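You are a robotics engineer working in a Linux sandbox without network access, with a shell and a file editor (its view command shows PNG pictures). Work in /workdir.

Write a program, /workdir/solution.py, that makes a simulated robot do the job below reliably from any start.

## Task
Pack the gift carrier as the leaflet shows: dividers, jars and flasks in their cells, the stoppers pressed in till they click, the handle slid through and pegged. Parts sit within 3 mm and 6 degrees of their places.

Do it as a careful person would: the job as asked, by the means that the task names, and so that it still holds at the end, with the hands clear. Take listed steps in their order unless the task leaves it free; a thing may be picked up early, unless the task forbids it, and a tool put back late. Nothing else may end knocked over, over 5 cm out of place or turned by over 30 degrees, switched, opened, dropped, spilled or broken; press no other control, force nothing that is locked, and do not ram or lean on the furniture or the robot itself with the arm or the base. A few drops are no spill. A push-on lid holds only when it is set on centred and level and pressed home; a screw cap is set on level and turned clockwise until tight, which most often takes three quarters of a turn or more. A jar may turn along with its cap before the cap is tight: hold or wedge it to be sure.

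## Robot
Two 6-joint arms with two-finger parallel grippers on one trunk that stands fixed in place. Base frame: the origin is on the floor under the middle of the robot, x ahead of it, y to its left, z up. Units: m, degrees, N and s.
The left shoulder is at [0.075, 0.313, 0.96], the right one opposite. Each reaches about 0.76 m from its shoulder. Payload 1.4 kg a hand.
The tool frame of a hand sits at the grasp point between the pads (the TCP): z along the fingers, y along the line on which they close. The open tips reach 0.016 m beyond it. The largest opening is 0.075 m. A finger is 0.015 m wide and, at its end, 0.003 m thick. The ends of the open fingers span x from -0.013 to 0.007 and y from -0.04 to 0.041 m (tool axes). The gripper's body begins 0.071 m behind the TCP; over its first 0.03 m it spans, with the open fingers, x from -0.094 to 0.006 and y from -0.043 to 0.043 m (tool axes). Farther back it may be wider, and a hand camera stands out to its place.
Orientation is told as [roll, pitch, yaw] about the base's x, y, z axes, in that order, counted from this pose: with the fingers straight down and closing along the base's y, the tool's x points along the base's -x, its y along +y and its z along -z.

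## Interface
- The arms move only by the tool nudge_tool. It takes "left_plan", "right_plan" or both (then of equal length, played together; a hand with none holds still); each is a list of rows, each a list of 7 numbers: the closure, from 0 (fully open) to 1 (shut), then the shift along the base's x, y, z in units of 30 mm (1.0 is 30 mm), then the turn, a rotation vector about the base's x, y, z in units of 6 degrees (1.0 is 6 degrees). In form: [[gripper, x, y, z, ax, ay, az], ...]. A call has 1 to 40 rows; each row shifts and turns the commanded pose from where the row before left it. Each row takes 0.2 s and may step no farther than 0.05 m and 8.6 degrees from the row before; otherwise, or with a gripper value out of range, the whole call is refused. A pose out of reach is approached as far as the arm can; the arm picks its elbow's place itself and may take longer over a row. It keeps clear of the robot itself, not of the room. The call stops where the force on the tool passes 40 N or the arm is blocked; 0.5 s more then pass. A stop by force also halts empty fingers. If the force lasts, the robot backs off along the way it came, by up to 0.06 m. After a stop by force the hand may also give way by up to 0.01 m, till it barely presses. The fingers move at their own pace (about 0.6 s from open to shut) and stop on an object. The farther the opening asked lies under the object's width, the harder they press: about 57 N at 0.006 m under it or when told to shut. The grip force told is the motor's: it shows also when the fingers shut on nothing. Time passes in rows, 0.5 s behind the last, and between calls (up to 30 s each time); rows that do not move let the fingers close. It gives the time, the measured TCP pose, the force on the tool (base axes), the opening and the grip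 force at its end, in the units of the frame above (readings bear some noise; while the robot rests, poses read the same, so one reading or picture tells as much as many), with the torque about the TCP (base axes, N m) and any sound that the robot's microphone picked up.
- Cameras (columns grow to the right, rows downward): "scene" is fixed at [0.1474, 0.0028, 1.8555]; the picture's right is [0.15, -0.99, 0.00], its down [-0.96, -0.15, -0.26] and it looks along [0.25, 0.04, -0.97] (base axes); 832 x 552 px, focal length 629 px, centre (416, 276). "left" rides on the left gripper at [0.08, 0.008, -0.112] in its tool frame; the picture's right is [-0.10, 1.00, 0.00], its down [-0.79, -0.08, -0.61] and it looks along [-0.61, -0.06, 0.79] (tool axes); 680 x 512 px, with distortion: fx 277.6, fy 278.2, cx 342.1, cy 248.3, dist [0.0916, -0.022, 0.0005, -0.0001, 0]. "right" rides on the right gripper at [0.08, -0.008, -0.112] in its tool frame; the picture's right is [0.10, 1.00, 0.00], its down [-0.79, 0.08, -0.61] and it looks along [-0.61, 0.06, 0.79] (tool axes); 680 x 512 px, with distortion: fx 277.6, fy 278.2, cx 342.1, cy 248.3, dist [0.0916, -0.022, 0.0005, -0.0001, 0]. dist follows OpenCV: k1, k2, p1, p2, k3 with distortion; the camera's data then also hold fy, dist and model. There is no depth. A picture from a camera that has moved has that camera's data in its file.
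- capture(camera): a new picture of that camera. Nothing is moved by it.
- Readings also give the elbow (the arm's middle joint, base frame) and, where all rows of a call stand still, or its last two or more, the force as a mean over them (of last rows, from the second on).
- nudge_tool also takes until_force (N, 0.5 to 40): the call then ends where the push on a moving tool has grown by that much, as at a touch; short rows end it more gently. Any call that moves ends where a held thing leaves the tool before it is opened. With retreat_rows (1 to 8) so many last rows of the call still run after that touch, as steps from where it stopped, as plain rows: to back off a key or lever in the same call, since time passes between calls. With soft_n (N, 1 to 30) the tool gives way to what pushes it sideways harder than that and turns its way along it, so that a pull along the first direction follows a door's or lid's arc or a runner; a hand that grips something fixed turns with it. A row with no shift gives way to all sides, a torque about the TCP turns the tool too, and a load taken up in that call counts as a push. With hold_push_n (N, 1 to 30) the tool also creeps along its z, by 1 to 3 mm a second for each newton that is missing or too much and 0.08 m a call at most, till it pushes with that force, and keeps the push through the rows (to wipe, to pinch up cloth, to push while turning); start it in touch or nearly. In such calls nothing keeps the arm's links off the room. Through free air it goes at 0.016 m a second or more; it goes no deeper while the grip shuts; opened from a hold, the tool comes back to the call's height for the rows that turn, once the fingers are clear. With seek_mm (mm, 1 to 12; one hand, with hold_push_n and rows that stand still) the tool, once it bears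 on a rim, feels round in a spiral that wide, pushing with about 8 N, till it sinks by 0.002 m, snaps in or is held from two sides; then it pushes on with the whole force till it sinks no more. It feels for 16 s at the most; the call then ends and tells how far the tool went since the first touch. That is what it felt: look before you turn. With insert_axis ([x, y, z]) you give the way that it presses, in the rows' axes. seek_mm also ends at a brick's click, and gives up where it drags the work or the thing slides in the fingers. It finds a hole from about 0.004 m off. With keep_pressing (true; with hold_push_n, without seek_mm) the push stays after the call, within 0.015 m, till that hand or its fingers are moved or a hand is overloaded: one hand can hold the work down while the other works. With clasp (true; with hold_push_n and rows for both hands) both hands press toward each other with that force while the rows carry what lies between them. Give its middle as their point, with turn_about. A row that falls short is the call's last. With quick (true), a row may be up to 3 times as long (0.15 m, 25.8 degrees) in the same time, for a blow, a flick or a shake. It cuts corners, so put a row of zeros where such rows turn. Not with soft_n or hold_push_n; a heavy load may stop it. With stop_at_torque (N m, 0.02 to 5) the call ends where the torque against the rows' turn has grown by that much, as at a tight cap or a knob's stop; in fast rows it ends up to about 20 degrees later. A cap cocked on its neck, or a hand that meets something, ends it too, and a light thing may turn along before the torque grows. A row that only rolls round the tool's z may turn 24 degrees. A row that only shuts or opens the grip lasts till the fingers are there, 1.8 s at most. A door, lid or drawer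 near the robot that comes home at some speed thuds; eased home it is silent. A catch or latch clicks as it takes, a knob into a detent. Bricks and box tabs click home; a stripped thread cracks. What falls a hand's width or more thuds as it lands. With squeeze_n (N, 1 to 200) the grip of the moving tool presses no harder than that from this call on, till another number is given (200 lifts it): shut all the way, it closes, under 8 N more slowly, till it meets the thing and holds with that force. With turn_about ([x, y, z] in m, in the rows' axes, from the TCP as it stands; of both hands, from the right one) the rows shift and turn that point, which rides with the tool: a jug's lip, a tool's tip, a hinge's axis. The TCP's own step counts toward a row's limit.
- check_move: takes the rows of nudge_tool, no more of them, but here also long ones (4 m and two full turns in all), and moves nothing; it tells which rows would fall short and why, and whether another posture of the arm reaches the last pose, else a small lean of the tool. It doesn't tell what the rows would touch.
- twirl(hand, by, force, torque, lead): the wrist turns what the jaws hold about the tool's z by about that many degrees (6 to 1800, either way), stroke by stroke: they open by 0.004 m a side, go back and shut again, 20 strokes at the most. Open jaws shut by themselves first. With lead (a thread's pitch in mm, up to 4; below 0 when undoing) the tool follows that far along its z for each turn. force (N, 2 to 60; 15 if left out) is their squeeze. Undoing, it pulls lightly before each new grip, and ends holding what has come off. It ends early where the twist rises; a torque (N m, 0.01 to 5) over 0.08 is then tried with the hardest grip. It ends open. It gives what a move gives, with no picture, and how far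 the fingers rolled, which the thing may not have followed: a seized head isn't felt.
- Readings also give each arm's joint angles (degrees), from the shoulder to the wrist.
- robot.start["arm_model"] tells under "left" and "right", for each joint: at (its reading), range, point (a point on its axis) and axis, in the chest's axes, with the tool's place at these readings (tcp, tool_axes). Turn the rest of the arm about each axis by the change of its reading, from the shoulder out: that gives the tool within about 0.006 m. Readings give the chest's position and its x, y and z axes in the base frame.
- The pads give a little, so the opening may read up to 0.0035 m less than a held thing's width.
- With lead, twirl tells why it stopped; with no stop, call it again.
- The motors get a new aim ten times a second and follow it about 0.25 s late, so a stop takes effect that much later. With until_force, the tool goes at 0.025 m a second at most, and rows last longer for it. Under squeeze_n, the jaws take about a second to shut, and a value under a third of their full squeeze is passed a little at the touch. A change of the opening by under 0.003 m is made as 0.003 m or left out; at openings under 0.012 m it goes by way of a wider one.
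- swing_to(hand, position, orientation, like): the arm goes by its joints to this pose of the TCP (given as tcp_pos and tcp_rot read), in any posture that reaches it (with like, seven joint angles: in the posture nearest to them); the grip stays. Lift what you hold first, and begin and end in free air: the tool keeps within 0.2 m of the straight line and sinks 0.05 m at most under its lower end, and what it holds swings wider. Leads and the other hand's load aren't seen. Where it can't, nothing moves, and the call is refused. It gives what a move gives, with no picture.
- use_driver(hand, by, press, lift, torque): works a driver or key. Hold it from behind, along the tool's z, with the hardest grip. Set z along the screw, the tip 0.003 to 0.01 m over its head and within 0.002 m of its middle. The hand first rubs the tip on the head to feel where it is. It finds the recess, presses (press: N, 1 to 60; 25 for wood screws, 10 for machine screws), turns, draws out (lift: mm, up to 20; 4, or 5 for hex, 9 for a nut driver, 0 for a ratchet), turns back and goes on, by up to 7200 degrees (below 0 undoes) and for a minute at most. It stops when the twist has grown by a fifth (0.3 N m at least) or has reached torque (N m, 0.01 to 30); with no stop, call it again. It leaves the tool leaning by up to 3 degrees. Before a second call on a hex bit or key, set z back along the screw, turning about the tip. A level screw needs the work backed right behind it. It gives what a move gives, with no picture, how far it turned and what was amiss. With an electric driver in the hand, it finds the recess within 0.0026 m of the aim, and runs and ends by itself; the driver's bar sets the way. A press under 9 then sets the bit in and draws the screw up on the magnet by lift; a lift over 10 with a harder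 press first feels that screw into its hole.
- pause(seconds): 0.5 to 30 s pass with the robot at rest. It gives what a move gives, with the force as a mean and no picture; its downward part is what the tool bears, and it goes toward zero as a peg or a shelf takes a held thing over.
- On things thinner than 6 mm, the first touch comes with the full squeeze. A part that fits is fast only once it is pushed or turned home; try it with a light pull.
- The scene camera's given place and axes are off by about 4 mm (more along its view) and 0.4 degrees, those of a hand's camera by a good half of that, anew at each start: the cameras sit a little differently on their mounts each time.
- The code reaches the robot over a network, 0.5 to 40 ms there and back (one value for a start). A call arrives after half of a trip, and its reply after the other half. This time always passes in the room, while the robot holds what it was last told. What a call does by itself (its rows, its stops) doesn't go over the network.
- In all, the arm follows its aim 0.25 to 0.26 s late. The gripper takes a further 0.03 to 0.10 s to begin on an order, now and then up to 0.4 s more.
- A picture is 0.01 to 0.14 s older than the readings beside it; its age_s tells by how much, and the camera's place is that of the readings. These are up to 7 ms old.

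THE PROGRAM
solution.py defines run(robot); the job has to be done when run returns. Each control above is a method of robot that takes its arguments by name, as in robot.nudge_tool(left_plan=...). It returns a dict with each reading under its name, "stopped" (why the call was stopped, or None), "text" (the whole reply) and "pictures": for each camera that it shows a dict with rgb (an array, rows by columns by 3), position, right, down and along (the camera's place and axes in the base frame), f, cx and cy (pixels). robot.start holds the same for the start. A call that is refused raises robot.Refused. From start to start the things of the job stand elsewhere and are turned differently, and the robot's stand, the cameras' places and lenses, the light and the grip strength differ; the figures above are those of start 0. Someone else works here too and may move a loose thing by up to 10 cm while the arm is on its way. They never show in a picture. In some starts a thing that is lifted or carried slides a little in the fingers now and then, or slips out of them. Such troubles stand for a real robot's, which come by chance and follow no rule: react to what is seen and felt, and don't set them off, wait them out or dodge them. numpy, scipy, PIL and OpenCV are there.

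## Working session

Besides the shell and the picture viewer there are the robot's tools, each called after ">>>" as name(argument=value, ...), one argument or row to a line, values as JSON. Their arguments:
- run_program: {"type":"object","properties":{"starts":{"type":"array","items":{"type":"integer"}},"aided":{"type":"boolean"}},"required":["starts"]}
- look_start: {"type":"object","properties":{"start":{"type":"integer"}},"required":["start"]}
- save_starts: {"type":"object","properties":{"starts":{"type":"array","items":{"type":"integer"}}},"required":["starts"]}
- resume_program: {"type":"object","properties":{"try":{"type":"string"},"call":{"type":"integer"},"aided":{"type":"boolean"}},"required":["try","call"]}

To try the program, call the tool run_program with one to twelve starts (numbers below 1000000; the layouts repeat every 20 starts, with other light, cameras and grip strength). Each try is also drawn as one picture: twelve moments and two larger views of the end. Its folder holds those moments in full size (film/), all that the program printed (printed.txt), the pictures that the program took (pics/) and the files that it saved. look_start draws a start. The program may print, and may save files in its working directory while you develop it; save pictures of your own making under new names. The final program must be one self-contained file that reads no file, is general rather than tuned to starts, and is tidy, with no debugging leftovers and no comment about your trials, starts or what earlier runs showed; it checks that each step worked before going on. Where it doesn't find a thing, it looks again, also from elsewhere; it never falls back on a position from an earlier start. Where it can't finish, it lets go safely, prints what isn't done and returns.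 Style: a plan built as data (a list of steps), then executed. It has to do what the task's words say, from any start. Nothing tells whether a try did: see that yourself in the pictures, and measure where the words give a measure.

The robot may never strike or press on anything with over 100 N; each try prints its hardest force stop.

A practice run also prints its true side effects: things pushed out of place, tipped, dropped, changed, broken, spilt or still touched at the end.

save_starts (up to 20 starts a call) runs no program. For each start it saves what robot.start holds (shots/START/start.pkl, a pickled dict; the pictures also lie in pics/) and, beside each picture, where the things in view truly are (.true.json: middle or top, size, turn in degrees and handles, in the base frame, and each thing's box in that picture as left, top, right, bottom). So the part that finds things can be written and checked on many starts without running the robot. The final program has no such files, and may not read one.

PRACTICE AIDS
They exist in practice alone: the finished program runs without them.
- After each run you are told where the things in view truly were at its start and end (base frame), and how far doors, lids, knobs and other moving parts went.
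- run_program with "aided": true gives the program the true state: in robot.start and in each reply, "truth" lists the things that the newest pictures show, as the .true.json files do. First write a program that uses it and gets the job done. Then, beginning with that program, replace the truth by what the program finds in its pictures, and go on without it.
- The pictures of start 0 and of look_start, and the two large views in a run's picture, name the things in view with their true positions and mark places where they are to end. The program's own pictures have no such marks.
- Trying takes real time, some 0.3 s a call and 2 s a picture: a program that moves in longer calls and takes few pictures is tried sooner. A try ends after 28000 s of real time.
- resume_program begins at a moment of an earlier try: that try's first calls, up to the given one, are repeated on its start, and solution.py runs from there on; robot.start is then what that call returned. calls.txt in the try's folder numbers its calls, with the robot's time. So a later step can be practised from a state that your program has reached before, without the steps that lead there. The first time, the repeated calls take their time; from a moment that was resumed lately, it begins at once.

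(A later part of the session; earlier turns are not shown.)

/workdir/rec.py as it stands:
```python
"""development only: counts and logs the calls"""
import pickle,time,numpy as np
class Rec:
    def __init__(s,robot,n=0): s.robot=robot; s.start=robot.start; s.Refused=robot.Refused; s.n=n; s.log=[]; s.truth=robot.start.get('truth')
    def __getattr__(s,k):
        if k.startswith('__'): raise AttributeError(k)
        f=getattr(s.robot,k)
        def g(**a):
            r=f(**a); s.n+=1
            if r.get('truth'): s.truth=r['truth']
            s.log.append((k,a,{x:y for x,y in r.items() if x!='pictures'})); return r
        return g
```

```bash
cd /workdir; ls; cat cfg.json; cat solution.py; wc -l src/*.py sol.py; ls runs | tail -30
```

```text
__pycache__
a.txt
b.txt
build.sh
cfg.json
cks.txt
data
dev.py
e1.py
e2.py
ed.py
fake.py
fitkin.py
harness.py
inst16.pkl
k2.py
kin.py
lib.py
mont.py
pics
reb.py
rec.py
runs
sfm.py
shots
sol.py
solution.py
src
start0
stub.py
t1.py
t10.py
t11.py
t12.py
t13.py
t14.py
t15.py
t16.py
t17.py
t18.py
t19.py
t2.py
t20.py
t21.py
t22.py
t23.py
t24.py
t25.py
t26.py
t27.py
t28.py
t29.py
t3.py
t30.py
t31.py
t32.py
t33.py
t34.py
t35.py
t36.py
t37.py
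t38.py
t39.py
t4.py
t40.py
t5.py
t6.py
t7.py
t8.py
t9.py
v
{"troubles":6}
import sys; sys.path.insert(0,'/workdir')
from harness import run
   109 src/a_base.py
   118 src/b_chain.py
    54 src/c_view.py
   165 src/d_shape.py
   235 src/e_parts.py
    99 src/f_fit.py
   163 src/g_calib.py
   240 src/h_arm.py
   101 src/i_rig.py
   227 src/j_find.py
   167 src/k_plan.py
    47 src/l_sight.py
   255 src/m_skill.py
   200 src/n_job.py
  2180 sol.py
  4360 total
009_start4
009_start5
009_start8
010_start16
010_start18
010_start8
011_start8
012_start8
013_start8
014_start16
014_start18
014_start3
014_start8
015_start18
016_start18
017_start18
018_start18
019_start18
020_start18
021_start18
022_start11
022_start16
022_start19
022_start3
022_start4
022_start5
022_start7
022_start8
023_start19
024_start19
```

```bash
cd /workdir; cat harness.py; cat build.sh; cat ed.py
```

```text
"""development only: checkpoints, logs and overlays round sol.py"""
import pickle,time,json,os,copyreg,traceback,sol
from sol import *
from dev import overlay,mont,U,kname
from rec import Rec
def _kind(n): return KINDS[n]
def _step(i): return PLAN[i+2]
copyreg.pickle(Kind,lambda k:(_kind,(k.name,))); [copyreg.pickle(c,lambda s:(_step,(PLAN.index(s)-2,))) for c in (Pack,Survey,DrawNear)]
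def _shape(n): return getattr(sol,n)
_names={id(v):k for k,v in vars(sol).items() if isinstance(v,Shape)}
copyreg.pickle(Shape,lambda s:(_shape,(_names[id(s)],)) if id(s) in _names else s.__reduce_ex__(2))
BUF=[]
LOG=[]; OUT=None; S=dict(tag='',n=0,ims=[],lab=[])
def say(*a):
    if BUF: print('%4d'%BUF[-1][0],'   creep',BUF[0][1],' '.join(b[2] for b in BUF),BUF[-1][3],file=OUT); BUF.clear()
    print('%4d'%S['r'].n,*a,file=OUT,flush=True)
def true_miss(rig,thing,T):
    tr=S['r'].truth or []; mid=carry(T,thing.kind.middle[None])[0]; c=[u for u in tr if 'gift' in u['name']]; us=[u for u in tr if kname(u)==thing.kind.name]
    if not us or not c or not rig.table.carrier or thing.shape is CARRIER: return ''
    u=min(us,key=lambda u:norm(np.array(u['centre'])-mid)); e=mid-u['centre']-(rig.table.carrier.middle-c[0]['centre'])
    return 'err '+f1(e*1000)+' tilt %.0f/%d'%(np.arccos(T[2,2])/DEG,u['tilt'])+(' BAD' if norm(e)>.004 else '')
def f1(v): return ' '.join('%.1f'%x for x in np.ravel(v))
def flush():
    if S['ims']: mont(S['ims'],6,'ov_%s.jpg'%S['tag'],labels=S['lab'])
    S['ims']=[]; S['lab']=[]
def hook():
    bf=sol.best_fit
    def best_fit(rig,thing,views,*a):
        T0=thing.T
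        try: m=bf(rig,thing,views,*a); bad=None
        except Lost as e: m=Match(T0); bad=e
        c=thing.kind.middle[None]; d=np.r_[(carry(m.T,c)-carry(T0,c))[0],step_to(T0,m.T)[3:]]*U
        say('   fit',thing.kind.name,''.join(v.name[0] for v in views),'%.2f n%d'%(m.score,m.count),'d',f1(d),true_miss(rig,thing,m.T))
        if (thing.kind.shape is not CARRIER or bad or len(views)==1) and len(views)<4:
            for v in views:
                try: S['ims'].append(overlay(v,[(thing.shape,m.T)],others=rig.table.screens(thing),pad=25,box_=260)); S['lab'].append('%d %s %.2f'%(S['r'].n,v.name[0],m.score))
                except Exception: pass
        if bad: raise bad
        return m
    sol.best_fit=best_fit
    snd=Arm.send
    def send(self,aims,rest=0,o={}):
        a0=self.aim; r=snd(self,aims,rest); rep=self.rig.reply
        LOG.append(dict(side=self.side,n=S['r'].n,a0=a0,aims=np.array(aims),aim=self.aim,read=self.read,rest=rest,o=o,held=self.held and self.held.kind.name,F=self.reading('ft_force'),stopped=r))
        extra=[l for l in rep['text'].split('\n') if any(w in l.lower() for w in('sound','heard','click','thud','short','slip','left the'))]
        if r or o or extra: say('   send',self.side[0],'->',r,[e for e in extra if e!=r],'F',f1(self.reading('ft_force')))
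        return r
    Arm.send=send
    crp=Arm.creep
    def creep(self,goals,point=np.zeros(3),guided=0.,*a):
        for g in goals:
            w=unit((g-self.goal)[:3,3])
            try: crp(self,[g],point,guided,*a)
            finally: m=(carry(g,point[None])-carry(self.T,point[None]))[0]*1000; BUF.append((S['r'].n,self.side[0],'%.1f%s%.0f'%(norm(np.cross(m,w)),'/g'[bool(guided)],m@w),'lead '+f1(self.lead[:3]*1000)+' F '+f1(self.reading('ft_force'))))
    Arm.creep=creep
    prs=Arm.press; st=Arm.steer
    def press(self,goal,point,way):
        ms=[]
        def steer(self,goal,point,way,gains,give):
            m=(carry(goal,point[None])-carry(self.T,point[None]))[0]*1000; ms.append('%.1f,%.1f/%.0f/%.0fN'%(m[0],m[1],m@way,self.reading('ft_force')@way)); return st(self,goal,point,way,gains,give)
        Arm.steer=steer
        try: return prs(self,goal,point,way)
        finally: Arm.steer=st; say('   press',' '.join(ms),'F',f1(self.reading('ft_force')))
    Arm.press=press
    pk=sol.pick
    def pick(rig,arm,thing,grip,hold):
        G=thing.kind.grips[grip]; say(' pick',thing.kind.name,arm.side,'at',f1(thing.middle*1000),'up %.2f'%thing.T[2,2],'grip',f1(G[:3,3]*1000),'lean %.0f'%(np.arctan2(-G[0,2],-G[2,2])/DEG),'tilt %.0f cost %.1f play %.1f'%(angle_between((hold.T@G)[:3,2],-EZ)/DEG,hold.cost,hold.play*1000))
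        pk(rig,arm,thing,grip,hold); say('   opening %.1f'%(arm.opening*1000),arm.reading('finger_force'))
    sol.pick=pick
def key(rep): return [round(x,4) for s in SIDES for x in rep[s+'_tcp_pos']]
def find_ck(start):
    best=[]
    for l in open('/workdir/cks.txt'):
        path,k=l.split(' ',1); best.append((-np.abs(np.array(json.loads(k))-key(start)).max(),path))
    return max(best)[1]
def save(rig):
    k=rig.robot.n
    open('/workdir/cks.txt','a').write('%s/ck%d.pkl %s\n'%(os.getcwd(),k,json.dumps(key(rig.reply))))
    r,rep=rig.robot,rig.reply; rig.robot=None; rig.reply={a:b for a,b in rep.items() if a!='pictures'}
    pickle.dump((rig,k,r.n),open('ck%d.pkl'%k,'wb')); rig.robot=r; pickle.dump(LOG,open('log.pkl','wb'))
def report(rig,step):
    t=isinstance(step,Pack) and rig.table and step.part(rig.table)
    if not t: return ''
    C=rig.table.carrier.T; want=carry(step.seat,t.kind.middle[None])[0]; s='mine '+f1((carry(inverse(C),t.middle[None])[0]-want)*1000)
    tr=S['r'].truth
    if tr:
        c=[u for u in tr if 'gift' in u['name']]; us=[u for u in tr if kname(u)==t.kind.name]
        if c and us:
            Ct=pose(turn(EZ*c[0]['yaw']*DEG),np.array(c[0]['centre'])-[0,0,.086]); e=min(((carry(inverse(Ct),np.array([u['centre']]))[0]-want,u['tilt']) for u in us),key=lambda x:norm(x[0])); s+=' | true '+f1(e[0]*1000)+' tilt %d'%e[1]
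    return s
def verdict(rig):
    r=S['r']; seen={}
    if r.truth is None: return ''
    for c in('scene','left','right'):
        for t in r.capture(camera=c).get('truth',[]): seen[t['name'],tuple(t['centre'])]=t
    c=[u for u in seen.values() if u['name']=='gift carrier']
    if not c or not rig.table or not rig.table.carrier: return 'no carrier'
    mine=heading(rig.table.carrier.T[:3,0])/DEG; yaw=c[0]['yaw']+180*round((mine-c[0]['yaw'])/180); yaw=np.clip(mine,yaw-.5,yaw+.5)
    Ct=pose(turn(EZ*yaw*DEG),np.array(c[0]['centre'])-[0,0,.086]); out=[]
    for k,s in enumerate(PACKING):
        want=carry(s.seat,s.kind.middle[None])[0]-EZ*.0008*(k>11); es=[(norm(carry(inverse(Ct),np.array([u['centre']]))[0]-want)*1000,u['tilt']) for u in seen.values() if kname(u)==s.kind.name]
        e=min(es) if es else None; out.append('?' if not e or e[0]>60 else '%.1f'%e[0]+('/%d!'%e[1] if 4<e[1]<176 else ''))
    return 'true '+' '.join(out)
def upgrade(rig):
    if not hasattr(rig,'tried'):
        rig.tried=collections.Counter(); rig.surveyed=True; tb=rig.table; tb.lost=[]; tb.berth=tb.carrier.T[:2,3]
        for a in rig.arms.values(): a.failures=0
        for t in tb.things: t.refits=0; t.host=t.step and t.step.host(tb); t.clicked=bool(t.step and t.kind.name=='stopper')
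    rig.snapped=False
    for t in rig.table.things+rig.table.lost:
        if not hasattr(t,'shape'): t.shape=STOPPERED_FLASK if any(u.host is t and u.clicked for u in rig.table.things) else t.kind.shape
        if t.handicap.shape[1]!=len(t.kind.grips): t.handicap=np.zeros((2,len(t.kind.grips)))
def run(robot):
    global OUT
    OUT=open('dev.txt','w'); cfg=json.load(open('/workdir/cfg.json')); r=S['r']=Rec(robot); hook(); t0=time.time()
    if robot.start['time']>1:
        rig,_,r.n=pickle.load(open(find_ck(robot.start),'rb')); upgrade(rig); rig.robot=r; rig.reply=dict(rig.reply,**{k:v for k,v in robot.start.items() if k!='pictures'})
    else: rig=Rig(r)
    rec=sol.recover; notes=[]
    def recover(rig,e):
        where='<'.join(f.name for f in traceback.extract_tb(e.__traceback__)[::-1] if 'harness' not in f.filename and f.name not in('perform','attempt','expect'))
        say('TROUBLE',type(e).__name__,e,where); notes.append('%s@%d %s %s'%(S['tag'],r.n,str(e)[:70].replace('stopped in ',''),where))
        rb,rp=rig.robot,rig.reply; rig.robot=None; rig.reply={a:b for a,b in rp.items() if a!='pictures'}; pickle.dump((rig,0,r.n),open('tr%d.pkl'%r.n,'wb')); rig.robot=rb; rig.reply=rp
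        with contextlib.redirect_stdout(OUT): rec(rig,e)
    sol.recover=recover
    try:
        if cfg.get('script'): exec(open(cfg['script']).read(),dict(globals(),rig=rig)); return
        while (step:=next_step(rig)) and PLAN.index(step)-2<cfg.get('until',99) and len(notes)<cfg.get('troubles',6):
            k=PLAN.index(step)-2; S['tag']=str(k); say('STEP',k,step.name[:22]); n0=r.n
            if isinstance(step,Pack) and step.part(rig.table): notes.append('%d@%d refit %s'%(k,r.n,report(rig,step)))
            attempt(rig,step); S['tag']='%d_%d'%(k,n0); flush(); save(rig)
            say('done' if step.done(rig) else 'NOT done',k,'t %.0f real %.0f'%(rig.reply['time'],time.time()-t0),report(rig,step))
        if not step: withdraw(rig); notes.append(verdict(rig))
    except Exception as e:
        say(traceback.format_exc()); save(rig); print('CRASH',S['tag'],repr(e))
    finally:
        flush(); pickle.dump(LOG,open('log.pkl','wb')); print('\n'.join(notes)); print('undone',[k for k,s in enumerate(PACKING) if not s.done(rig)],'calls',r.n,'real %.0f'%(time.time()-t0))
#!/bin/bash
cd /workdir; cat src/[a-z]_*.py > sol.py
def sub(f,*pairs):
    f='/workdir/'+(f if '.' in f else __import__('glob').glob('/workdir/src/'+f+'_*.py')[0][9:]); s=open(f).read()
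    for a,b in zip(pairs[::2],pairs[1::2]):
        if isinstance(a,tuple): a=s[s.index(a[0]):s.index(a[1],s.index(a[0])) if a[1] else None]
        assert s.count(a)==1,(f,a,s.count(a)); s=s.replace(a,b)
    open(f,'w').write(s)
```

```bash
cd /workdir; cat src/h_arm.py src/i_rig.py
```

```text
# ---------------------------------------------------------------- moving an arm

ROOM = 20 * MM
FIRM, HARDEST = 16, 34
JOINT_COST = np.array([0.45, 0.4, 0.3, 0.2, 0.17, 0.12])


def expect(stopped, what):
    if stopped:
        raise Trouble(f"{what}: {stopped}")


class Route:
    """The search for a free way to some joint angles. Near its ends it may be as tight as they are."""

    def __init__(self, arm, goal, opening):
        self.arm, self.opening, self.solids, self.care = arm, opening, arm.rig.obstacles(arm), 1
        self.load = carry(arm.grip, arm.held.kind.skin) if arm.held else ()
        self.ends = np.array([arm.q, goal])
        self.places, self.spare = arm.chain.place(self.ends), arm.clearance(self.ends, self.solids, opening, self.load) - 1 * MM

    def lean(self, q):
        """How far a vessel in the hand is from upright."""
        arm = self.arm
        return angle_between((arm.chain.place(q) @ arm.grip)[:, :3, 2], EZ) if arm.held and arm.held.kind.filled else 0 * q[:, 0]

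    def free(self, q):
        apart = step_to(self.places[:, None], self.arm.chain.place(q))
        need = np.min(self.spare[:, None] + self.care * (0.2 * norm(apart[..., :3]) + 0.015 * norm(apart[..., 3:])), axis=0)
        clear = self.arm.clearance(q, self.solids, self.opening, self.load) > np.minimum(need, self.care * ROOM)
        return clear & (self.lean(q) < self.lean(self.ends).max() + 18 * DEG / max(self.care, 0.45))

    def passable(self, starts, ends):
        """For pairs of joint angles: whether the straight way from one to the other is free."""
        starts, steps = np.broadcast_arrays(starts, ends - starts)
        lengths, clear, parts = norm(steps * JOINT_COST), np.ones(len(steps), bool), 1
        while (clear & (lengths > 0.008 * parts)).any():
            todo = clear & (lengths > 0.008 * parts)
            q = starts[todo] + steps[todo] * (np.arange(parts)[:, None, None] + 0.5) / parts
            clear[todo] = self.free(q.reshape(-1, 6)).reshape(parts, -1).all(axis=0)
            parts *= 2
        return clear

    def waypoints(self, count, spread):
        """Free joint angles, drawn from round about both ends and the way between them."""
        chain, draw, (start, goal) = self.arm.chain, self.arm.rig.draw, self.ends
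        blend, size = np.clip(draw.uniform(-0.7, 1.7, (1000, 1)), 0, 1), draw.uniform(size=(1000, 1))
        detours = size * draw.normal([-0.02, 0, 0.09, 0, 0, 0], [0.06, 0.06, 0.07, 0.1, 0.1, 0.3], (1000, 6))
        q = chain.solve(stepped(chain.place(start + blend * (goal - start)), detours))
        q = q + spread * size * draw.normal(size=q.shape) * (draw.uniform(size=size.shape) < 0.7)
        q = q[chain.slack(q) > 3 * DEG]
        return q[self.free(q)][:count]

    def find(self):
        start, goal = self.ends
        if self.arm.chain.slack(goal) < 0 or self.spare[1] < -8 * MM:
            raise NoWay(f"the {self.arm.side} arm cannot get there")
        if self.passable(start, goal[None])[0]:
            return self.ends
        for count, spread, self.care in ((50, 0, 1), (120, 0.2, 1), (150, 0.45, 0.7), (150, 0.8, 0.5), (200, 0.1, 0.3), (200, 0.5, 0.1)):
            q = self.waypoints(count, spread)
            first, last = (np.r_[end[None], q[self.passable(end, q)]] for end in self.ends)
            paths = np.stack(np.broadcast_arrays(start, first[:, None], last, goal), -2).reshape(-1, 4, 6)
            lengths = norm(np.diff(paths, axis=1) * JOINT_COST)
            order = np.argsort(np.sum(lengths + 0.03 * (lengths > 0), axis=1))
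            order = np.r_[order[:60], order[60::len(order) // 500 + 1]]
            for batch in np.array_split(order, len(order) // 30 + 1):
                for k in batch[self.passable(paths[batch, 1], paths[batch, 2])]:
                    return paths[k, np.r_[True, lengths[k] > 0]]
        raise NoWay(f"no free way for the {self.arm.side} arm")


class Arm:
    """An arm with its hand. `goal` is the true pose that it is sent to, and `lead` what its soft joints need on top."""

    def __init__(self, rig, side):
        self.rig, self.side = rig, side
        self.chain = Chain(rig.reply, side)
        self.body, self.hand = hand_solids(side), hand_balls(side)
        self.aim, self.lead = self.read, np.zeros(6)
        self.closure = 0.0
        self.held = self.grip = self.seat = None
        self.offsets = []
        self.refuge, self.failures = None, 0

    def reading(self, name):
        return self.rig.reply[f"{self.side}_{name}"]

    @property
    def read(self):
        return pose(Rotation.from_euler("xyz", self.reading("tcp_rot"), degrees=True).as_matrix() @ DOWN, self.reading("tcp_pos"))

    @property
    def q(self):
        return self.chain.true_angles(self.read)

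    @property
    def T(self):
        return self.chain.place(self.q)

    @property
    def goal(self):
        return self.chain.place(self.chain.true_angles(stepped(self.aim, -self.lead)))

    @property
    def opening(self):
        return self.reading("opening")

    def grasps(self, width):
        return self.opening > 1 * MM and abs(self.opening - width) < 4 * MM

    def links(self, q):
        """Both ends and the radius of the upper arm, the forearm and the two parts of the wrist."""
        _, points, axes = self.chain.frames(q)
        shoulder, elbow, bend, wrist = np.moveaxis(points[..., 1:5, :], -2, 0)
        across = axes[..., 4, :]
        ends = [(shoulder, elbow), (elbow, bend), (bend, wrist + 0.05 * across), (wrist, wrist + 0.07 * across)]
        return [(*np.moveaxis(carry(self.chain.stand, np.stack(pair, -2)), -2, 0), radius)
                for pair, radius in zip(ends, (0.05, 0.048, 0.042, 0.038))]

    def solids(self, q):
        fingers = sum((box((back, front), (s * self.opening / 2 / MM, s * (self.opening / 2 / MM + thick)), (z, ahead))
                       for (ahead, *_), (z, front, back, thick) in zip(FINGER, FINGER[1:]) for s in (1, -1)), Solids())
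        return sum((rod(*link) for link in self.links(q)), (self.body + fingers).at(self.chain.place(q)))

    def pieces(self, T, opening):
        """The hand, its camera and the arm as convex sets of points, for what they cover in a picture."""
        hand = [carry(T, piece) for piece in finger_pieces(opening) + self.body.skins(0.02)]
        return hand + [rod(*link).skins(0.04)[0] for link in self.links(self.chain.solve(T))]

    def balls(self, q, opening, load=()):
        """Middles and radii of balls that fill the arm at a stack of joint angles; `load` are points that ride with the tool."""
        middles, radii, spread = self.hand
        T, load = self.chain.place(q), np.reshape(load, (-1, 3))
        points, radii = [carry(T, middles + np.multiply.outer(opening, spread)), carry(T, load)], [radii, np.zeros(len(load))]
        for (a, b, radius), count in zip(self.links(q)[1:], (7, 3, 3)):
            points.append(np.linspace(a, b, count, axis=-2))
            radii.append(np.full(count, radius))
        return np.concatenate(points, -2), np.concatenate(radii)

    def clearance(self, q, solids, opening, load=()):
        return solids.gap(*self.balls(q, opening, load)).min(axis=-1)

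    def send(self, aims, rest=0):
        """Commands a run of poses, as they are read, and tells why the call was stopped, if it was."""
        aims = np.array([self.aim, *aims] + [[self.aim, *aims][-1]] * rest)
        rows = np.c_[np.full(len(aims) - 1, self.closure), step_to(aims[:-1], aims[1:]) / np.repeat([30 * MM, 6 * DEG], 3)]
        for first in range(0, len(rows), 40):
            self.rig.reply = self.rig.robot.nudge_tool(**{f"{self.side}_plan": rows[first:first + 40].tolist()})
            self.aim = aims[first:first + 41][-1]
            self.rig.snapped |= "snap" in self.rig.reply["text"]
            stopped = self.rig.reply["stopped"] or ("out of reach" if "out of reach" in self.rig.reply["text"] else None)
            if self.held:
                self.rig.table.put(self.held, self.T @ self.grip)
            if stopped:
                self.aim, self.lead = self.read, np.zeros(6)
                return stopped
        return None

    def paced(self, poses, pace):
        """Poses along a finely sampled path, one for each row, that start and end gently."""
        steps = step_to(poses[:-1], poses[1:])
        along = np.r_[0, np.cumsum(np.maximum(norm(steps[:, :3]), 0.3 * norm(steps[:, 3:])) + 1e-9)]
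        count = int(along[-1] / pace + 1.9)
        speeds = np.minimum(1, 0.4 * np.minimum(np.arange(count) + 1, count - np.arange(count)))
        while along[-1] / speeds.sum() * speeds.max() > pace:
            speeds = np.insert(speeds, len(speeds) // 2, min(1, speeds.max() + 0.2))
        at = np.interp(np.cumsum(speeds) / speeds.sum() * along[-1], along, np.arange(len(along)))
        whole = np.minimum(at.astype(int), len(steps) - 1)
        return list(stepped(poses[whole], steps[whole] * (at - whole)[:, None]))

    def line(self, *targets, pace=12 * MM, rest=1):
        """Moves the tool in straight lines through true poses."""
        aims = []
        for a, b in zip((self.goal, *targets), targets):
            q = self.chain.solve(stepped(a, step_to(a, b) * np.linspace(0, 1, 12)[:, None]))
            if self.chain.slack(q).min() <= -2 * DEG:
                raise NoWay("the way leads out of reach")
            aims += self.paced(stepped(self.chain.as_read(q), self.lead), pace)
        return self.send(aims, rest)

    def steer(self, goal, point, way, gains, give):
        """Changes the lead by shares of what a point of the tool misses its goal by: along the way, aside and in turn."""
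        T = self.T
        miss, spin = (carry(goal, point[None]) - carry(T, point[None]))[0], gains[2] * step_to(T, goal)[3:]
        aside = miss - way * (miss @ way)
        change = gains[0] * way * (miss @ way) + gains[1] * unit(aside) * max(norm(aside) - give, 0)
        self.lead = self.lead + np.r_[change - np.cross(spin, T[:3, :3] @ point), spin]
        return miss @ way

    def creep(self, goals, point=np.zeros(3), give=0.0, turning=0.3):
        """Takes a point that rides with the tool along a row of poses, a call for each, making up for the joints' friction.

        Where the point is guided by what it touches, it may `give` sideways by so much.
        """
        for goal in goals:
            way = unit((carry(goal, point[None]) - carry(self.goal, point[None]))[0])
            expect(self.line(goal, pace=8 * MM, rest=0), f"the {self.side} arm was stopped")
            lag = self.steer(goal, point, way, (0.5, 0.65, turning), give)
            if self.reading("ft_force") @ way < -FIRM or lag > 6.5 * MM or norm(self.lead[:3]) > 18 * MM:
                raise Blocked(f"the {self.side} hand is held up")

    def press(self, goal, point, way):
        """Pushes harder and harder, keeping a point of the tool in line, till something snaps home; then eases off."""
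        aims, lead = [], self.lead
        while not self.rig.snapped and self.reading("ft_force") @ way > -HARDEST and len(aims) < 20:
            aims.append(self.aim)
            self.lead = self.lead + np.r_[3 * MM * way, 0, 0, 0]
            if self.line(goal, rest=0):
                aims, lead = [self.aim], np.zeros(6)
                break
            self.steer(goal, point, way, (0, 0.9, 0.3), 0)
        self.lead = lead
        self.send(aims[::-1], rest=1)

    def relax(self):
        """Stops pressing on whatever the hand touches."""
        self.lead = np.zeros(6)
        return self.line(self.T, rest=0)

    def open_to(self, opening):
        self.closure = float(np.clip(1 - opening / OPEN, 0, 1))
        return self.send([], rest=2)

    def travel(self, goal, opening=None, rest=2, tries=3):
        """Goes to true joint angles round all that is known to stand in the way, setting the opening meanwhile."""
        path = Route(self, goal, max(self.opening, opening or 0)).find()
        if opening is not None:
            self.closure = 1 - opening / OPEN
        self.lead, self.refuge = np.zeros(6), None
        aims = []
        for a, b in zip(path, path[1:]):
            poses = stepped(self.chain.as_read(np.linspace(a, b, 40)), self.lead)
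            aims += self.paced(poses if aims else np.r_[self.aim[None], poses[1:]], (28 if self.held else 40) * MM)
        stopped = self.send(aims, rest)
        if stopped == "out of reach" and tries > 1:
            return self.travel(goal, opening, rest, tries - 1)
        return expect(stopped, f"the {self.side} arm was stopped on its way")


# ---------------------------------------------------------------- the robot in its room

STATIONS = np.array([
    [37, -89, 77, 94, -6, 37], [35, -55, 44, 93, -35, -105], [62, -80, 93, 85, -36, -79], [37, -111, 125, 76, -54, -98],
    [-25, -118, 102, 92, 10, 60], [-43, -108, 114, 41, -4, -95], [-14, -97, 90, 85, -2, -26], [-10, -73, 68, 91, 9, -38],
    [-34, -57, 45, 86, 9, -101], [-39, -58, 48, 88, 2, 107], [-34, -77, 92, 77, 63, 98], [34, -72, 67, 75, -3, 104]]) * DEG
TRUNK = box((-400, 145), (-420, 420), (0, 925)) + box((-400, 120), (-120, 120), (0, 1100))
UNSEEN_ROOM = box((-400, 2000), (-2000, 2000), (0, 945)) + box((610, 2000), (-2000, 2000), (0, 1100))


class Rig:
    """The robot with what it knows of its surroundings."""

    def __init__(self, robot):
        self.robot, self.reply = robot, robot.start
        self.draw = np.random.default_rng(0)
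        self.arms = {side: Arm(self, side) for side in SIDES}
        self.table = None
        self.overhead = None
        self.surveyed, self.snapped, self.tried = False, False, collections.Counter()

    @property
    def holder(self):
        return next((arm for arm in self.arms.values() if arm.held), None)

    def other(self, arm):
        return next(each for each in self.arms.values() if each is not arm)

    def surroundings(self, *but):
        return TRUNK + (self.table.room + self.table.solids(*but) if self.table else UNSEEN_ROOM)

    def obstacles(self, arm):
        other = self.other(arm)
        return self.surroundings(arm.held) + other.solids(other.q)

    def station(self, arm, number=0):
        """Joint angles from which a hand's camera sees the table; the first of them is out of the way."""
        s = SIDES[arm.side]
        return STATIONS[number] * [s, 1, 1, 1, s, s]

    def look(self, name):
        view = View(name, self.robot.capture(camera=name)["pictures"][name],
                    {side: (arm.read, arm.opening) for side, arm in self.arms.items()})
        if name in self.arms:
            arm = self.arms[name]
            read = view.T @ inverse(arm.chain.given_mount)
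            arm.offsets.append(step_to(read, arm.read))
            view.hands[name] = stepped(read, np.median(arm.offsets, axis=0)), arm.opening
            view.T = arm.chain.camera(view.hands[name][0])
        elif self.overhead is not None:
            view.T = self.overhead
        self.mask(view)
        return view

    def mask(self, view):
        pieces = []
        for side, arm in self.arms.items():
            read, opening = view.hands[side]
            if side == view.name:
                pieces += arm.pieces(view.T @ inverse(arm.chain.mount), opening)[:-6]
            else:
                pieces += arm.pieces(arm.chain.place(arm.chain.true_angles(read)), opening)
        view.cover(pieces)

    def tour(self):
        """Pictures of the table from above and from the stations of each free arm; later tours vary the stations."""
        views, arms = [], [arm for arm in self.arms.values() if not arm.held]
        for arm in arms:
            self.park(arm)
        for arm in arms:
            for number in [*range(1, len(STATIONS)), 0]:
                variation = self.draw.uniform(-1, 1, 6) * [5, 1, 1, 4, 6, 8] * DEG * bool(self.table and number)
                with contextlib.suppress(NoWay):
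                    arm.travel(self.station(arm, number) + variation, OPEN if number % 2 == 0 else 0.0)
                    views.append(self.look(arm.side))
        return views + [self.look("scene")]

    def calibrate(self, views):
        """Works out the errors of the arms and cameras from the views of a tour, and with them the table."""
        chains = {side: arm.chain for side, arm in self.arms.items()}
        seats = {side: camera_seat(chain, [view for view in views if view.name == side]) for side, chain in chains.items()}
        for side, chain in chains.items():
            chain.errors = np.r_[ERROR_MEAN[:12], seats[side][0], np.zeros(6)]
        for view in views[:-1]:
            view.T = chains[view.name].camera(view.hands[view.name][0])
            self.mask(view)
        calibration = Calibration(chains, views, seats)
        calibration.adjust([30, 30, 20, 10, 10, 5, 5, 3, 2, 2, 1, 1, 0.7, 0.7, 0.5])
        green = tint_map(views, GREEN, AREA + BOARD * EZ)
        boards = [[shape, find_board(shape, side, views, green).T, BOARD] for shape, side in ((GLASS_BOARD, 1), (CARD_BOARD, -1))]
        calibration.adjust([4, 4, 3, 3, 2, 2, 1.5, 1.5, 1, 1, 1, 1], boards)
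        for view in views:
            self.mask(view)
        self.overhead = views[-1].T
        self.table = Table(views, [T for _, T, _ in boards], calibration.points[calibration.sure])

    def park(self, arm):
        if norm(arm.q - self.station(arm)) > 10 * DEG:
            arm.travel(self.station(arm), OPEN, rest=0)
```

```bash
cd /workdir; cat src/l_sight.py src/m_skill.py
```

```text
# ---------------------------------------------------------------- keeping track of things

def best_fit(rig, thing, views, ways, wider, shifts=()):
    """The match of a thing within `ways` of its known pose, or within the `wider` ones or after a shift if that is clearly better."""
    shape, screens = thing.shape, rig.table.screens(thing)
    near = fit(shape, thing.T, views, ways, screens, (8, 4, 2))
    far = max([fit(shape, thing.T, views, wider, screens, (24, 12, 6, 3, 2), 1500)]
              + [fit(shape, moved(thing.T, shift), views, wider / 3, screens, (8, 4, 2)) for shift in shifts],
              key=lambda match: match.score * (match.count > 0.6 * near.count))
    match = far if far.score > near.score + 0.05 else near
    if match.score < thing.kind.sure - 0.17:
        raise Lost(f"the {thing.kind.name} is not where it was")
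    return match


def locate(rig, thing, views, shift=1.5, lift=0.7, tilt=None):
    """Updates the pose of a thing at rest."""
    spin = 50 / (thing.kind.radius / MM)
    ways = leeway(thing.kind, thing.T, shift, lift, spin / 2 if tilt is None else tilt, spin)
    rig.table.put(thing, best_fit(rig, thing, views, ways, 3 * ways).T)


def anchor(rig, views):
    """Updates the carrier's pose, and makes each view agree with it."""
    carrier = rig.table.carrier
    locate(rig, carrier, views, lift=0.1, tilt=0.02)
    for view in views:
        ways = freedom(1.2, 0.3)
        ways[:3] += np.cross(view.T[:3, 3] - carrier.T[:3, 3], ways[3:].T).T
        match = fit(CARRIER, carrier.T, [view], ways, rig.table.screens(carrier), (5, 3, 2))
        view.T = carrier.T @ inverse(match.T) @ view.T


def gauge(rig, arm, views):
    """Updates how the held thing lies in the hand, from the hand's own view and any others. It may have slid down."""
    thing, tool = arm.held, views[0].T @ inverse(arm.chain.mount)
    rig.table.put(thing, tool @ arm.seat)
    ways = freedom((1.5, 0.7, 1.5), (1, 2, 1), tool[:3, :3])
    if thing.kind.round:
        ways[3:] -= np.outer(thing.T[:3, 2], thing.T[:3, 2] @ ways[3:])
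    ways[:3] += np.cross(carry(tool, 8 * MM * EZ[None])[0] - thing.T[:3, 3], ways[3:].T).T
    usual = ways * ([1, 1, 1, 0.25, 0.15, 0.25] if thing.kind.filled else 1)
    down = unit(np.cross(tool[:3, 1], np.cross(tool[:3, 1], EZ)))
    rig.table.put(thing, best_fit(rig, thing, views, usual, 3 * ways, np.outer([0, 4, 8, 12], down * MM)).T)
    arm.seat, arm.grip = inverse(tool) @ thing.T, inverse(arm.T) @ thing.T


# ---------------------------------------------------------------- handling things

LEAD_IN = 24 * MM


def strides(start, end, longest):
    """Distances from start down to end, in strides that grow shorter towards the end."""
    marks, stride = [end], 4 * MM
    while marks[-1] + 1.3 * stride < start:
        marks.append(marks[-1] + stride)
        stride = min(stride + (len(marks) > 3) * 3 * MM, longest)
    return marks[::-1]


def pick(rig, arm, thing, grip, hold):
    """Looks at a thing from close by and takes hold of it."""
    kind, width = thing.kind, thing.kind.widths[grip]
    rig.park(rig.other(arm))
    on_thing = inverse(thing.T) @ hold.T @ kind.grips[grip]
    arm.travel(arm.chain.solve(backed(thing.T @ on_thing, BACK_OFF)), min(width + 2 * hold.play, OPEN))
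    locate(rig, thing, [rig.look(arm.side)])
    arm.refuge = arm.T
    arm.creep([backed(thing.T @ on_thing, distance * MM) for distance in (34, 25, 17, 10, 4, 0)])
    arm.open_to(0)
    if not arm.grasps(width):
        arm.open_to(min(width + 2 * hold.play, OPEN))
        raise Lost(f"the fingers missed the {kind.name}")
    thing.T = thing.T @ on_thing @ inverse(kind.grips[grip])
    arm.held, arm.failures = thing, 0
    arm.grip = arm.seat = inverse(kind.grips[grip])
    thing.step = thing.host = None


def take(rig, thing, way_out, goal):
    """Takes hold of a thing for the first leg of its way to a goal; gives the arm and where that leg ends."""
    arm, grip, hold, stand = first_leg(rig, thing, way_out, goal)
    alike = norm(step_to(thing.kind.grips, thing.kind.grips[grip]) / np.repeat([20 * MM, 30 * DEG], 3))
    try:
        pick(rig, arm, thing, grip, hold)
    except Trouble:
        thing.handicap[list(SIDES).index(arm.side)] += 2 * np.exp(-alike ** 2)
        raise
    return arm, stand


def let_go(arm, play):
    arm.held = arm.refuge = None
    arm.open_to(min(arm.opening + 2 * play + 1 * MM, OPEN))
    arm.line(backed(arm.goal, BACK_OFF), rest=2)


def best_hold(rig, arm, stand):
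    for daring in (0, 3 * MM):
        hold = holds(rig, arm, arm.held, stand, inverse(arm.grip)[None], np.array([arm.opening]), daring)[0]
        if np.isfinite(hold.cost):
            break
    return hold


def hover(rig, arm, stand):
    hold = best_hold(rig, arm, stand)
    if not np.isfinite(hold.cost):
        raise NoWay(f"the {arm.held.kind.name} cannot be set down as it lies in the hand")
    arm.travel(arm.chain.solve(stand.lift(hold.T, arm.side) @ hold.T @ inverse(arm.grip)))
    arm.refuge = arm.T
    return hold


def put_down(rig, arm, stand):
    thing = arm.held
    hold = hover(rig, arm, stand)
    with contextlib.suppress(Lost):
        gauge(rig, arm, [rig.look(arm.side)])
    tool, middle = hold.T @ inverse(arm.grip), carry(arm.grip, thing.kind.middle[None])[0]
    try:
        arm.creep([moved(tool, height * MM * EZ) for height in (24, 15, 8, 3)], middle)
        arm.creep([moved(tool, -1 * MM * EZ)], middle, 1 * MM, 0)
    except Blocked:
        arm.relax()
    let_go(arm, hold.play)
    rig.table.put(thing, hold.T)
    locate(rig, thing, [rig.look(arm.side)])


def set_aside(rig, arm):
    """Puts the held thing down wherever that is easiest."""
    rig.park(rig.other(arm))
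    stands = [(toll + best_hold(rig, arm, stand).cost, stand) for stand, toll in stopovers(rig, arm.held)]
    if not stands:
        raise NoWay(f"there is no room for the {arm.held.kind.name}")
    put_down(rig, arm, min(stands, key=lambda each: each[0])[1])


def fetch(rig, thing, way_out, goal):
    """Takes a thing in a grip in which it can be brought to its goal, putting it down on the way if need be."""
    for _ in range(4):
        arm, stand = take(rig, thing, way_out, goal)
        expect(arm.line(moved(arm.goal, way_out)), f"lifting the {thing.kind.name}")
        if stand is goal:
            return arm
        put_down(rig, arm, stand)
    raise NoWay(f"no good grip on the {thing.kind.name}")


def watch(rig, arm, focus, ahead):
    """Has the other hand's camera look at some points, from beyond the poses `ahead` of the busy arm."""
    watcher = rig.other(arm)
    busy = sum((arm.solids(q) for q in arm.chain.solve(ahead) if np.isfinite(q).all()), arm.solids(arm.q))
    screens = rig.table.screens(arm.held) + arm.solids(arm.chain.solve(ahead[0]))
    watcher.travel(vantage(rig, watcher, focus, ahead[0][:3, 1], rig.surroundings() + busy, screens), OPEN)


def both_views(rig, arm):
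    views = [rig.look(arm.side), rig.look(rig.other(arm).side)]
    anchor(rig, views)
    return views


class Insertion:
    """Brings a held thing from the far end of a stand's way to its seat; distances are counted back from there."""

    def __init__(self, rig, arm, step, stand):
        self.rig, self.arm, self.step, self.thing = rig, arm, step, arm.held
        self.hold, self.swing = hover(rig, arm, stand), stand.swing
        kind, R = step.kind, stand.T[:3, :3].T @ self.hold.T[:3, :3]
        self.twin, self.out = pose(R, kind.middle - R @ kind.middle), rig.table.carrier.T[:3, :3] @ unit(step.way)
        self.short, self.at = (self.hold.T @ inverse(self.twin) - stand.T)[:3, 3] @ self.out, norm(stand.way)
        depth = kind.skin @ self.hold.T[:3, :3].T @ self.out
        self.front, self.tip = kind.skin[depth < depth.min() + 25 * MM], kind.skin[depth < depth.min() + 1 * MM].mean(axis=0)

    def place(self, distance):
        return moved(self.step.place(self.rig.table) @ self.twin, self.out * distance)

    def tool(self, distance):
        return self.place(distance) @ inverse(self.arm.grip)

    @property
    def point(self):
        """The thing's tip in the tool's frame."""
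        return carry(self.arm.grip, self.tip[None])[0]

    def offset(self):
        """How far the thing's tip is from its seat along the way, and how far it is off the way."""
        miss = (carry(self.thing.T, self.tip[None]) - carry(self.place(0), self.tip[None]))[0]
        return miss @ self.out, norm(np.cross(miss, self.out))

    def advance(self, end, give=0.0):
        """Steers by the thing's tip; a bar is steered by where it passes the first window, and turned about that."""
        for distance in strides(self.at, end, 14 * MM):
            inside = self.step.narrows[0] - distance
            if self.thing.shape is HANDLE and inside > 0:
                self.arm.creep([self.tool(distance)], self.point + inside * self.out @ self.tool(0)[:3, :3], 0.5 * MM, 0.5)
            else:
                self.arm.creep([self.tool(distance)], self.point, give, 0 if give else 0.3)
        self.at = end

    def watch(self):
        ahead = np.array([self.tool(self.at), self.tool((self.at + self.short) / 2), self.tool(self.short),
                          backed(self.tool(self.short), BACK_OFF)])
        watch(self.rig, self.arm, carry(self.place(self.at - 10 * MM), self.front), ahead)

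    def see_host(self, views):
        if self.step.on:
            locate(self.rig, self.step.host(self.rig.table), views, 1.5 if self.thing.clicked else 0.7, 0.3, 0.2)

    def check(self):
        views = both_views(self.rig, self.arm)
        self.see_host(views)
        gauge(self.rig, self.arm, views)

    def swing_in(self):
        hinge = pose(p=self.place(self.at)[:3, 3])
        turns = [hinge @ pose(turn(EZ * angle * DEG * SIDES[self.arm.side])) @ inverse(hinge) for angle in (23, 16, 11, 7, 3, 0)]
        self.arm.creep([each @ self.tool(self.at) for each in turns], self.point)
        self.check()

    def pass_through(self, narrow):
        """Stops just before a narrow place, and goes on if the tip is in line with it; else it draws back and tries anew."""
        for _ in range(6):
            try:
                self.advance(max(narrow + 3 * MM, -0.7 * MM))
                if self.offset()[1] < self.step.within:
                    return self.advance(max(narrow - 7 * MM, self.short - 1 * MM), 1 * MM)
            except Blocked:
                self.arm.relax()
            self.at = narrow + LEAD_IN
            expect(self.arm.line(self.tool(self.at), rest=2), f"drawing back the {self.step.kind.name}")
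            self.check()
        raise Blocked(f"the {self.step.kind.name} does not go in")

    def lower(self):
        for _ in range(4):
            if abs(self.offset()[0] - self.short) > 1.3 * MM:
                self.advance(self.short - 0.7 * MM, 1 * MM)

    def lodge(self):
        self.advance(1.5 * MM, 1 * MM)

    def release(self):
        let_go(self.arm, self.hold.play)
        self.rig.table.put(self.thing, self.place(0))

    def press(self):
        """Pushes with the shut fingertips on the thing's top, so that what it sits in can rock but is not dragged."""
        rig, arm, tool = self.rig, self.arm, self.tool(0)
        edge = np.array([0.5 - np.clip(60 * tool[2, 0], -5.5, 5.5), 0, 15.5]) * MM
        point = carry(arm.grip @ inverse(arm.seat), edge[None])[0]
        home = moved(tool, (carry(self.place(0), 2 * self.thing.kind.middle[None]) - carry(tool, point[None]))[0])
        arm.refuge = arm.T
        arm.open_to(0)
        arm.line(moved(home, 27 * MM * self.out))
        with contextlib.suppress(Blocked):
            arm.creep([moved(home, height * MM * self.out) for height in (20, 14, 9, 5)], point)
        arm.press(moved(home, 1 * MM * self.out), point, -self.out)
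        self.thing.clicked = rig.snapped
        arm.line(moved(home, 20 * MM * self.out), arm.refuge, rest=2)

    def inspect(self):
        rig, thing = self.rig, self.thing
        if thing.clicked:
            self.step.claim(rig.table, thing)
        views = both_views(rig, self.arm)
        self.see_host(views)
        if not thing.clicked:
            locate(rig, thing, views, 1.5, 3, 1)
            self.step.claim(rig.table, thing)

    def centre(self):
        self.advance(0, 1 * MM)
        self.check()
        for _ in range(6):
            if abs(self.offset()[0]) > 0.8 * MM:
                self.arm.lead = self.arm.lead - np.r_[0.7 * self.offset()[0] * self.out, 0, 0, 0]
                self.arm.line(self.tool(0), rest=0)

    def perform(self):
        rig, step = self.rig, self.step
        rig.snapped = False
        self.watch()
        self.check()
        if self.swing:
            self.swing_in()
        for narrow in [narrow for narrow in step.narrows if narrow + LEAD_IN < self.at + 1 * MM]:
            if self.at > narrow + LEAD_IN + 1 * MM:
                self.advance(narrow + LEAD_IN, 1 * MM)
                if step.kind.shape is HANDLE:
                    self.watch()
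                self.check()
            self.pass_through(narrow)
        for action in step.ending:
            action(self)
        self.inspect()
        rig.park(rig.other(self.arm))
```

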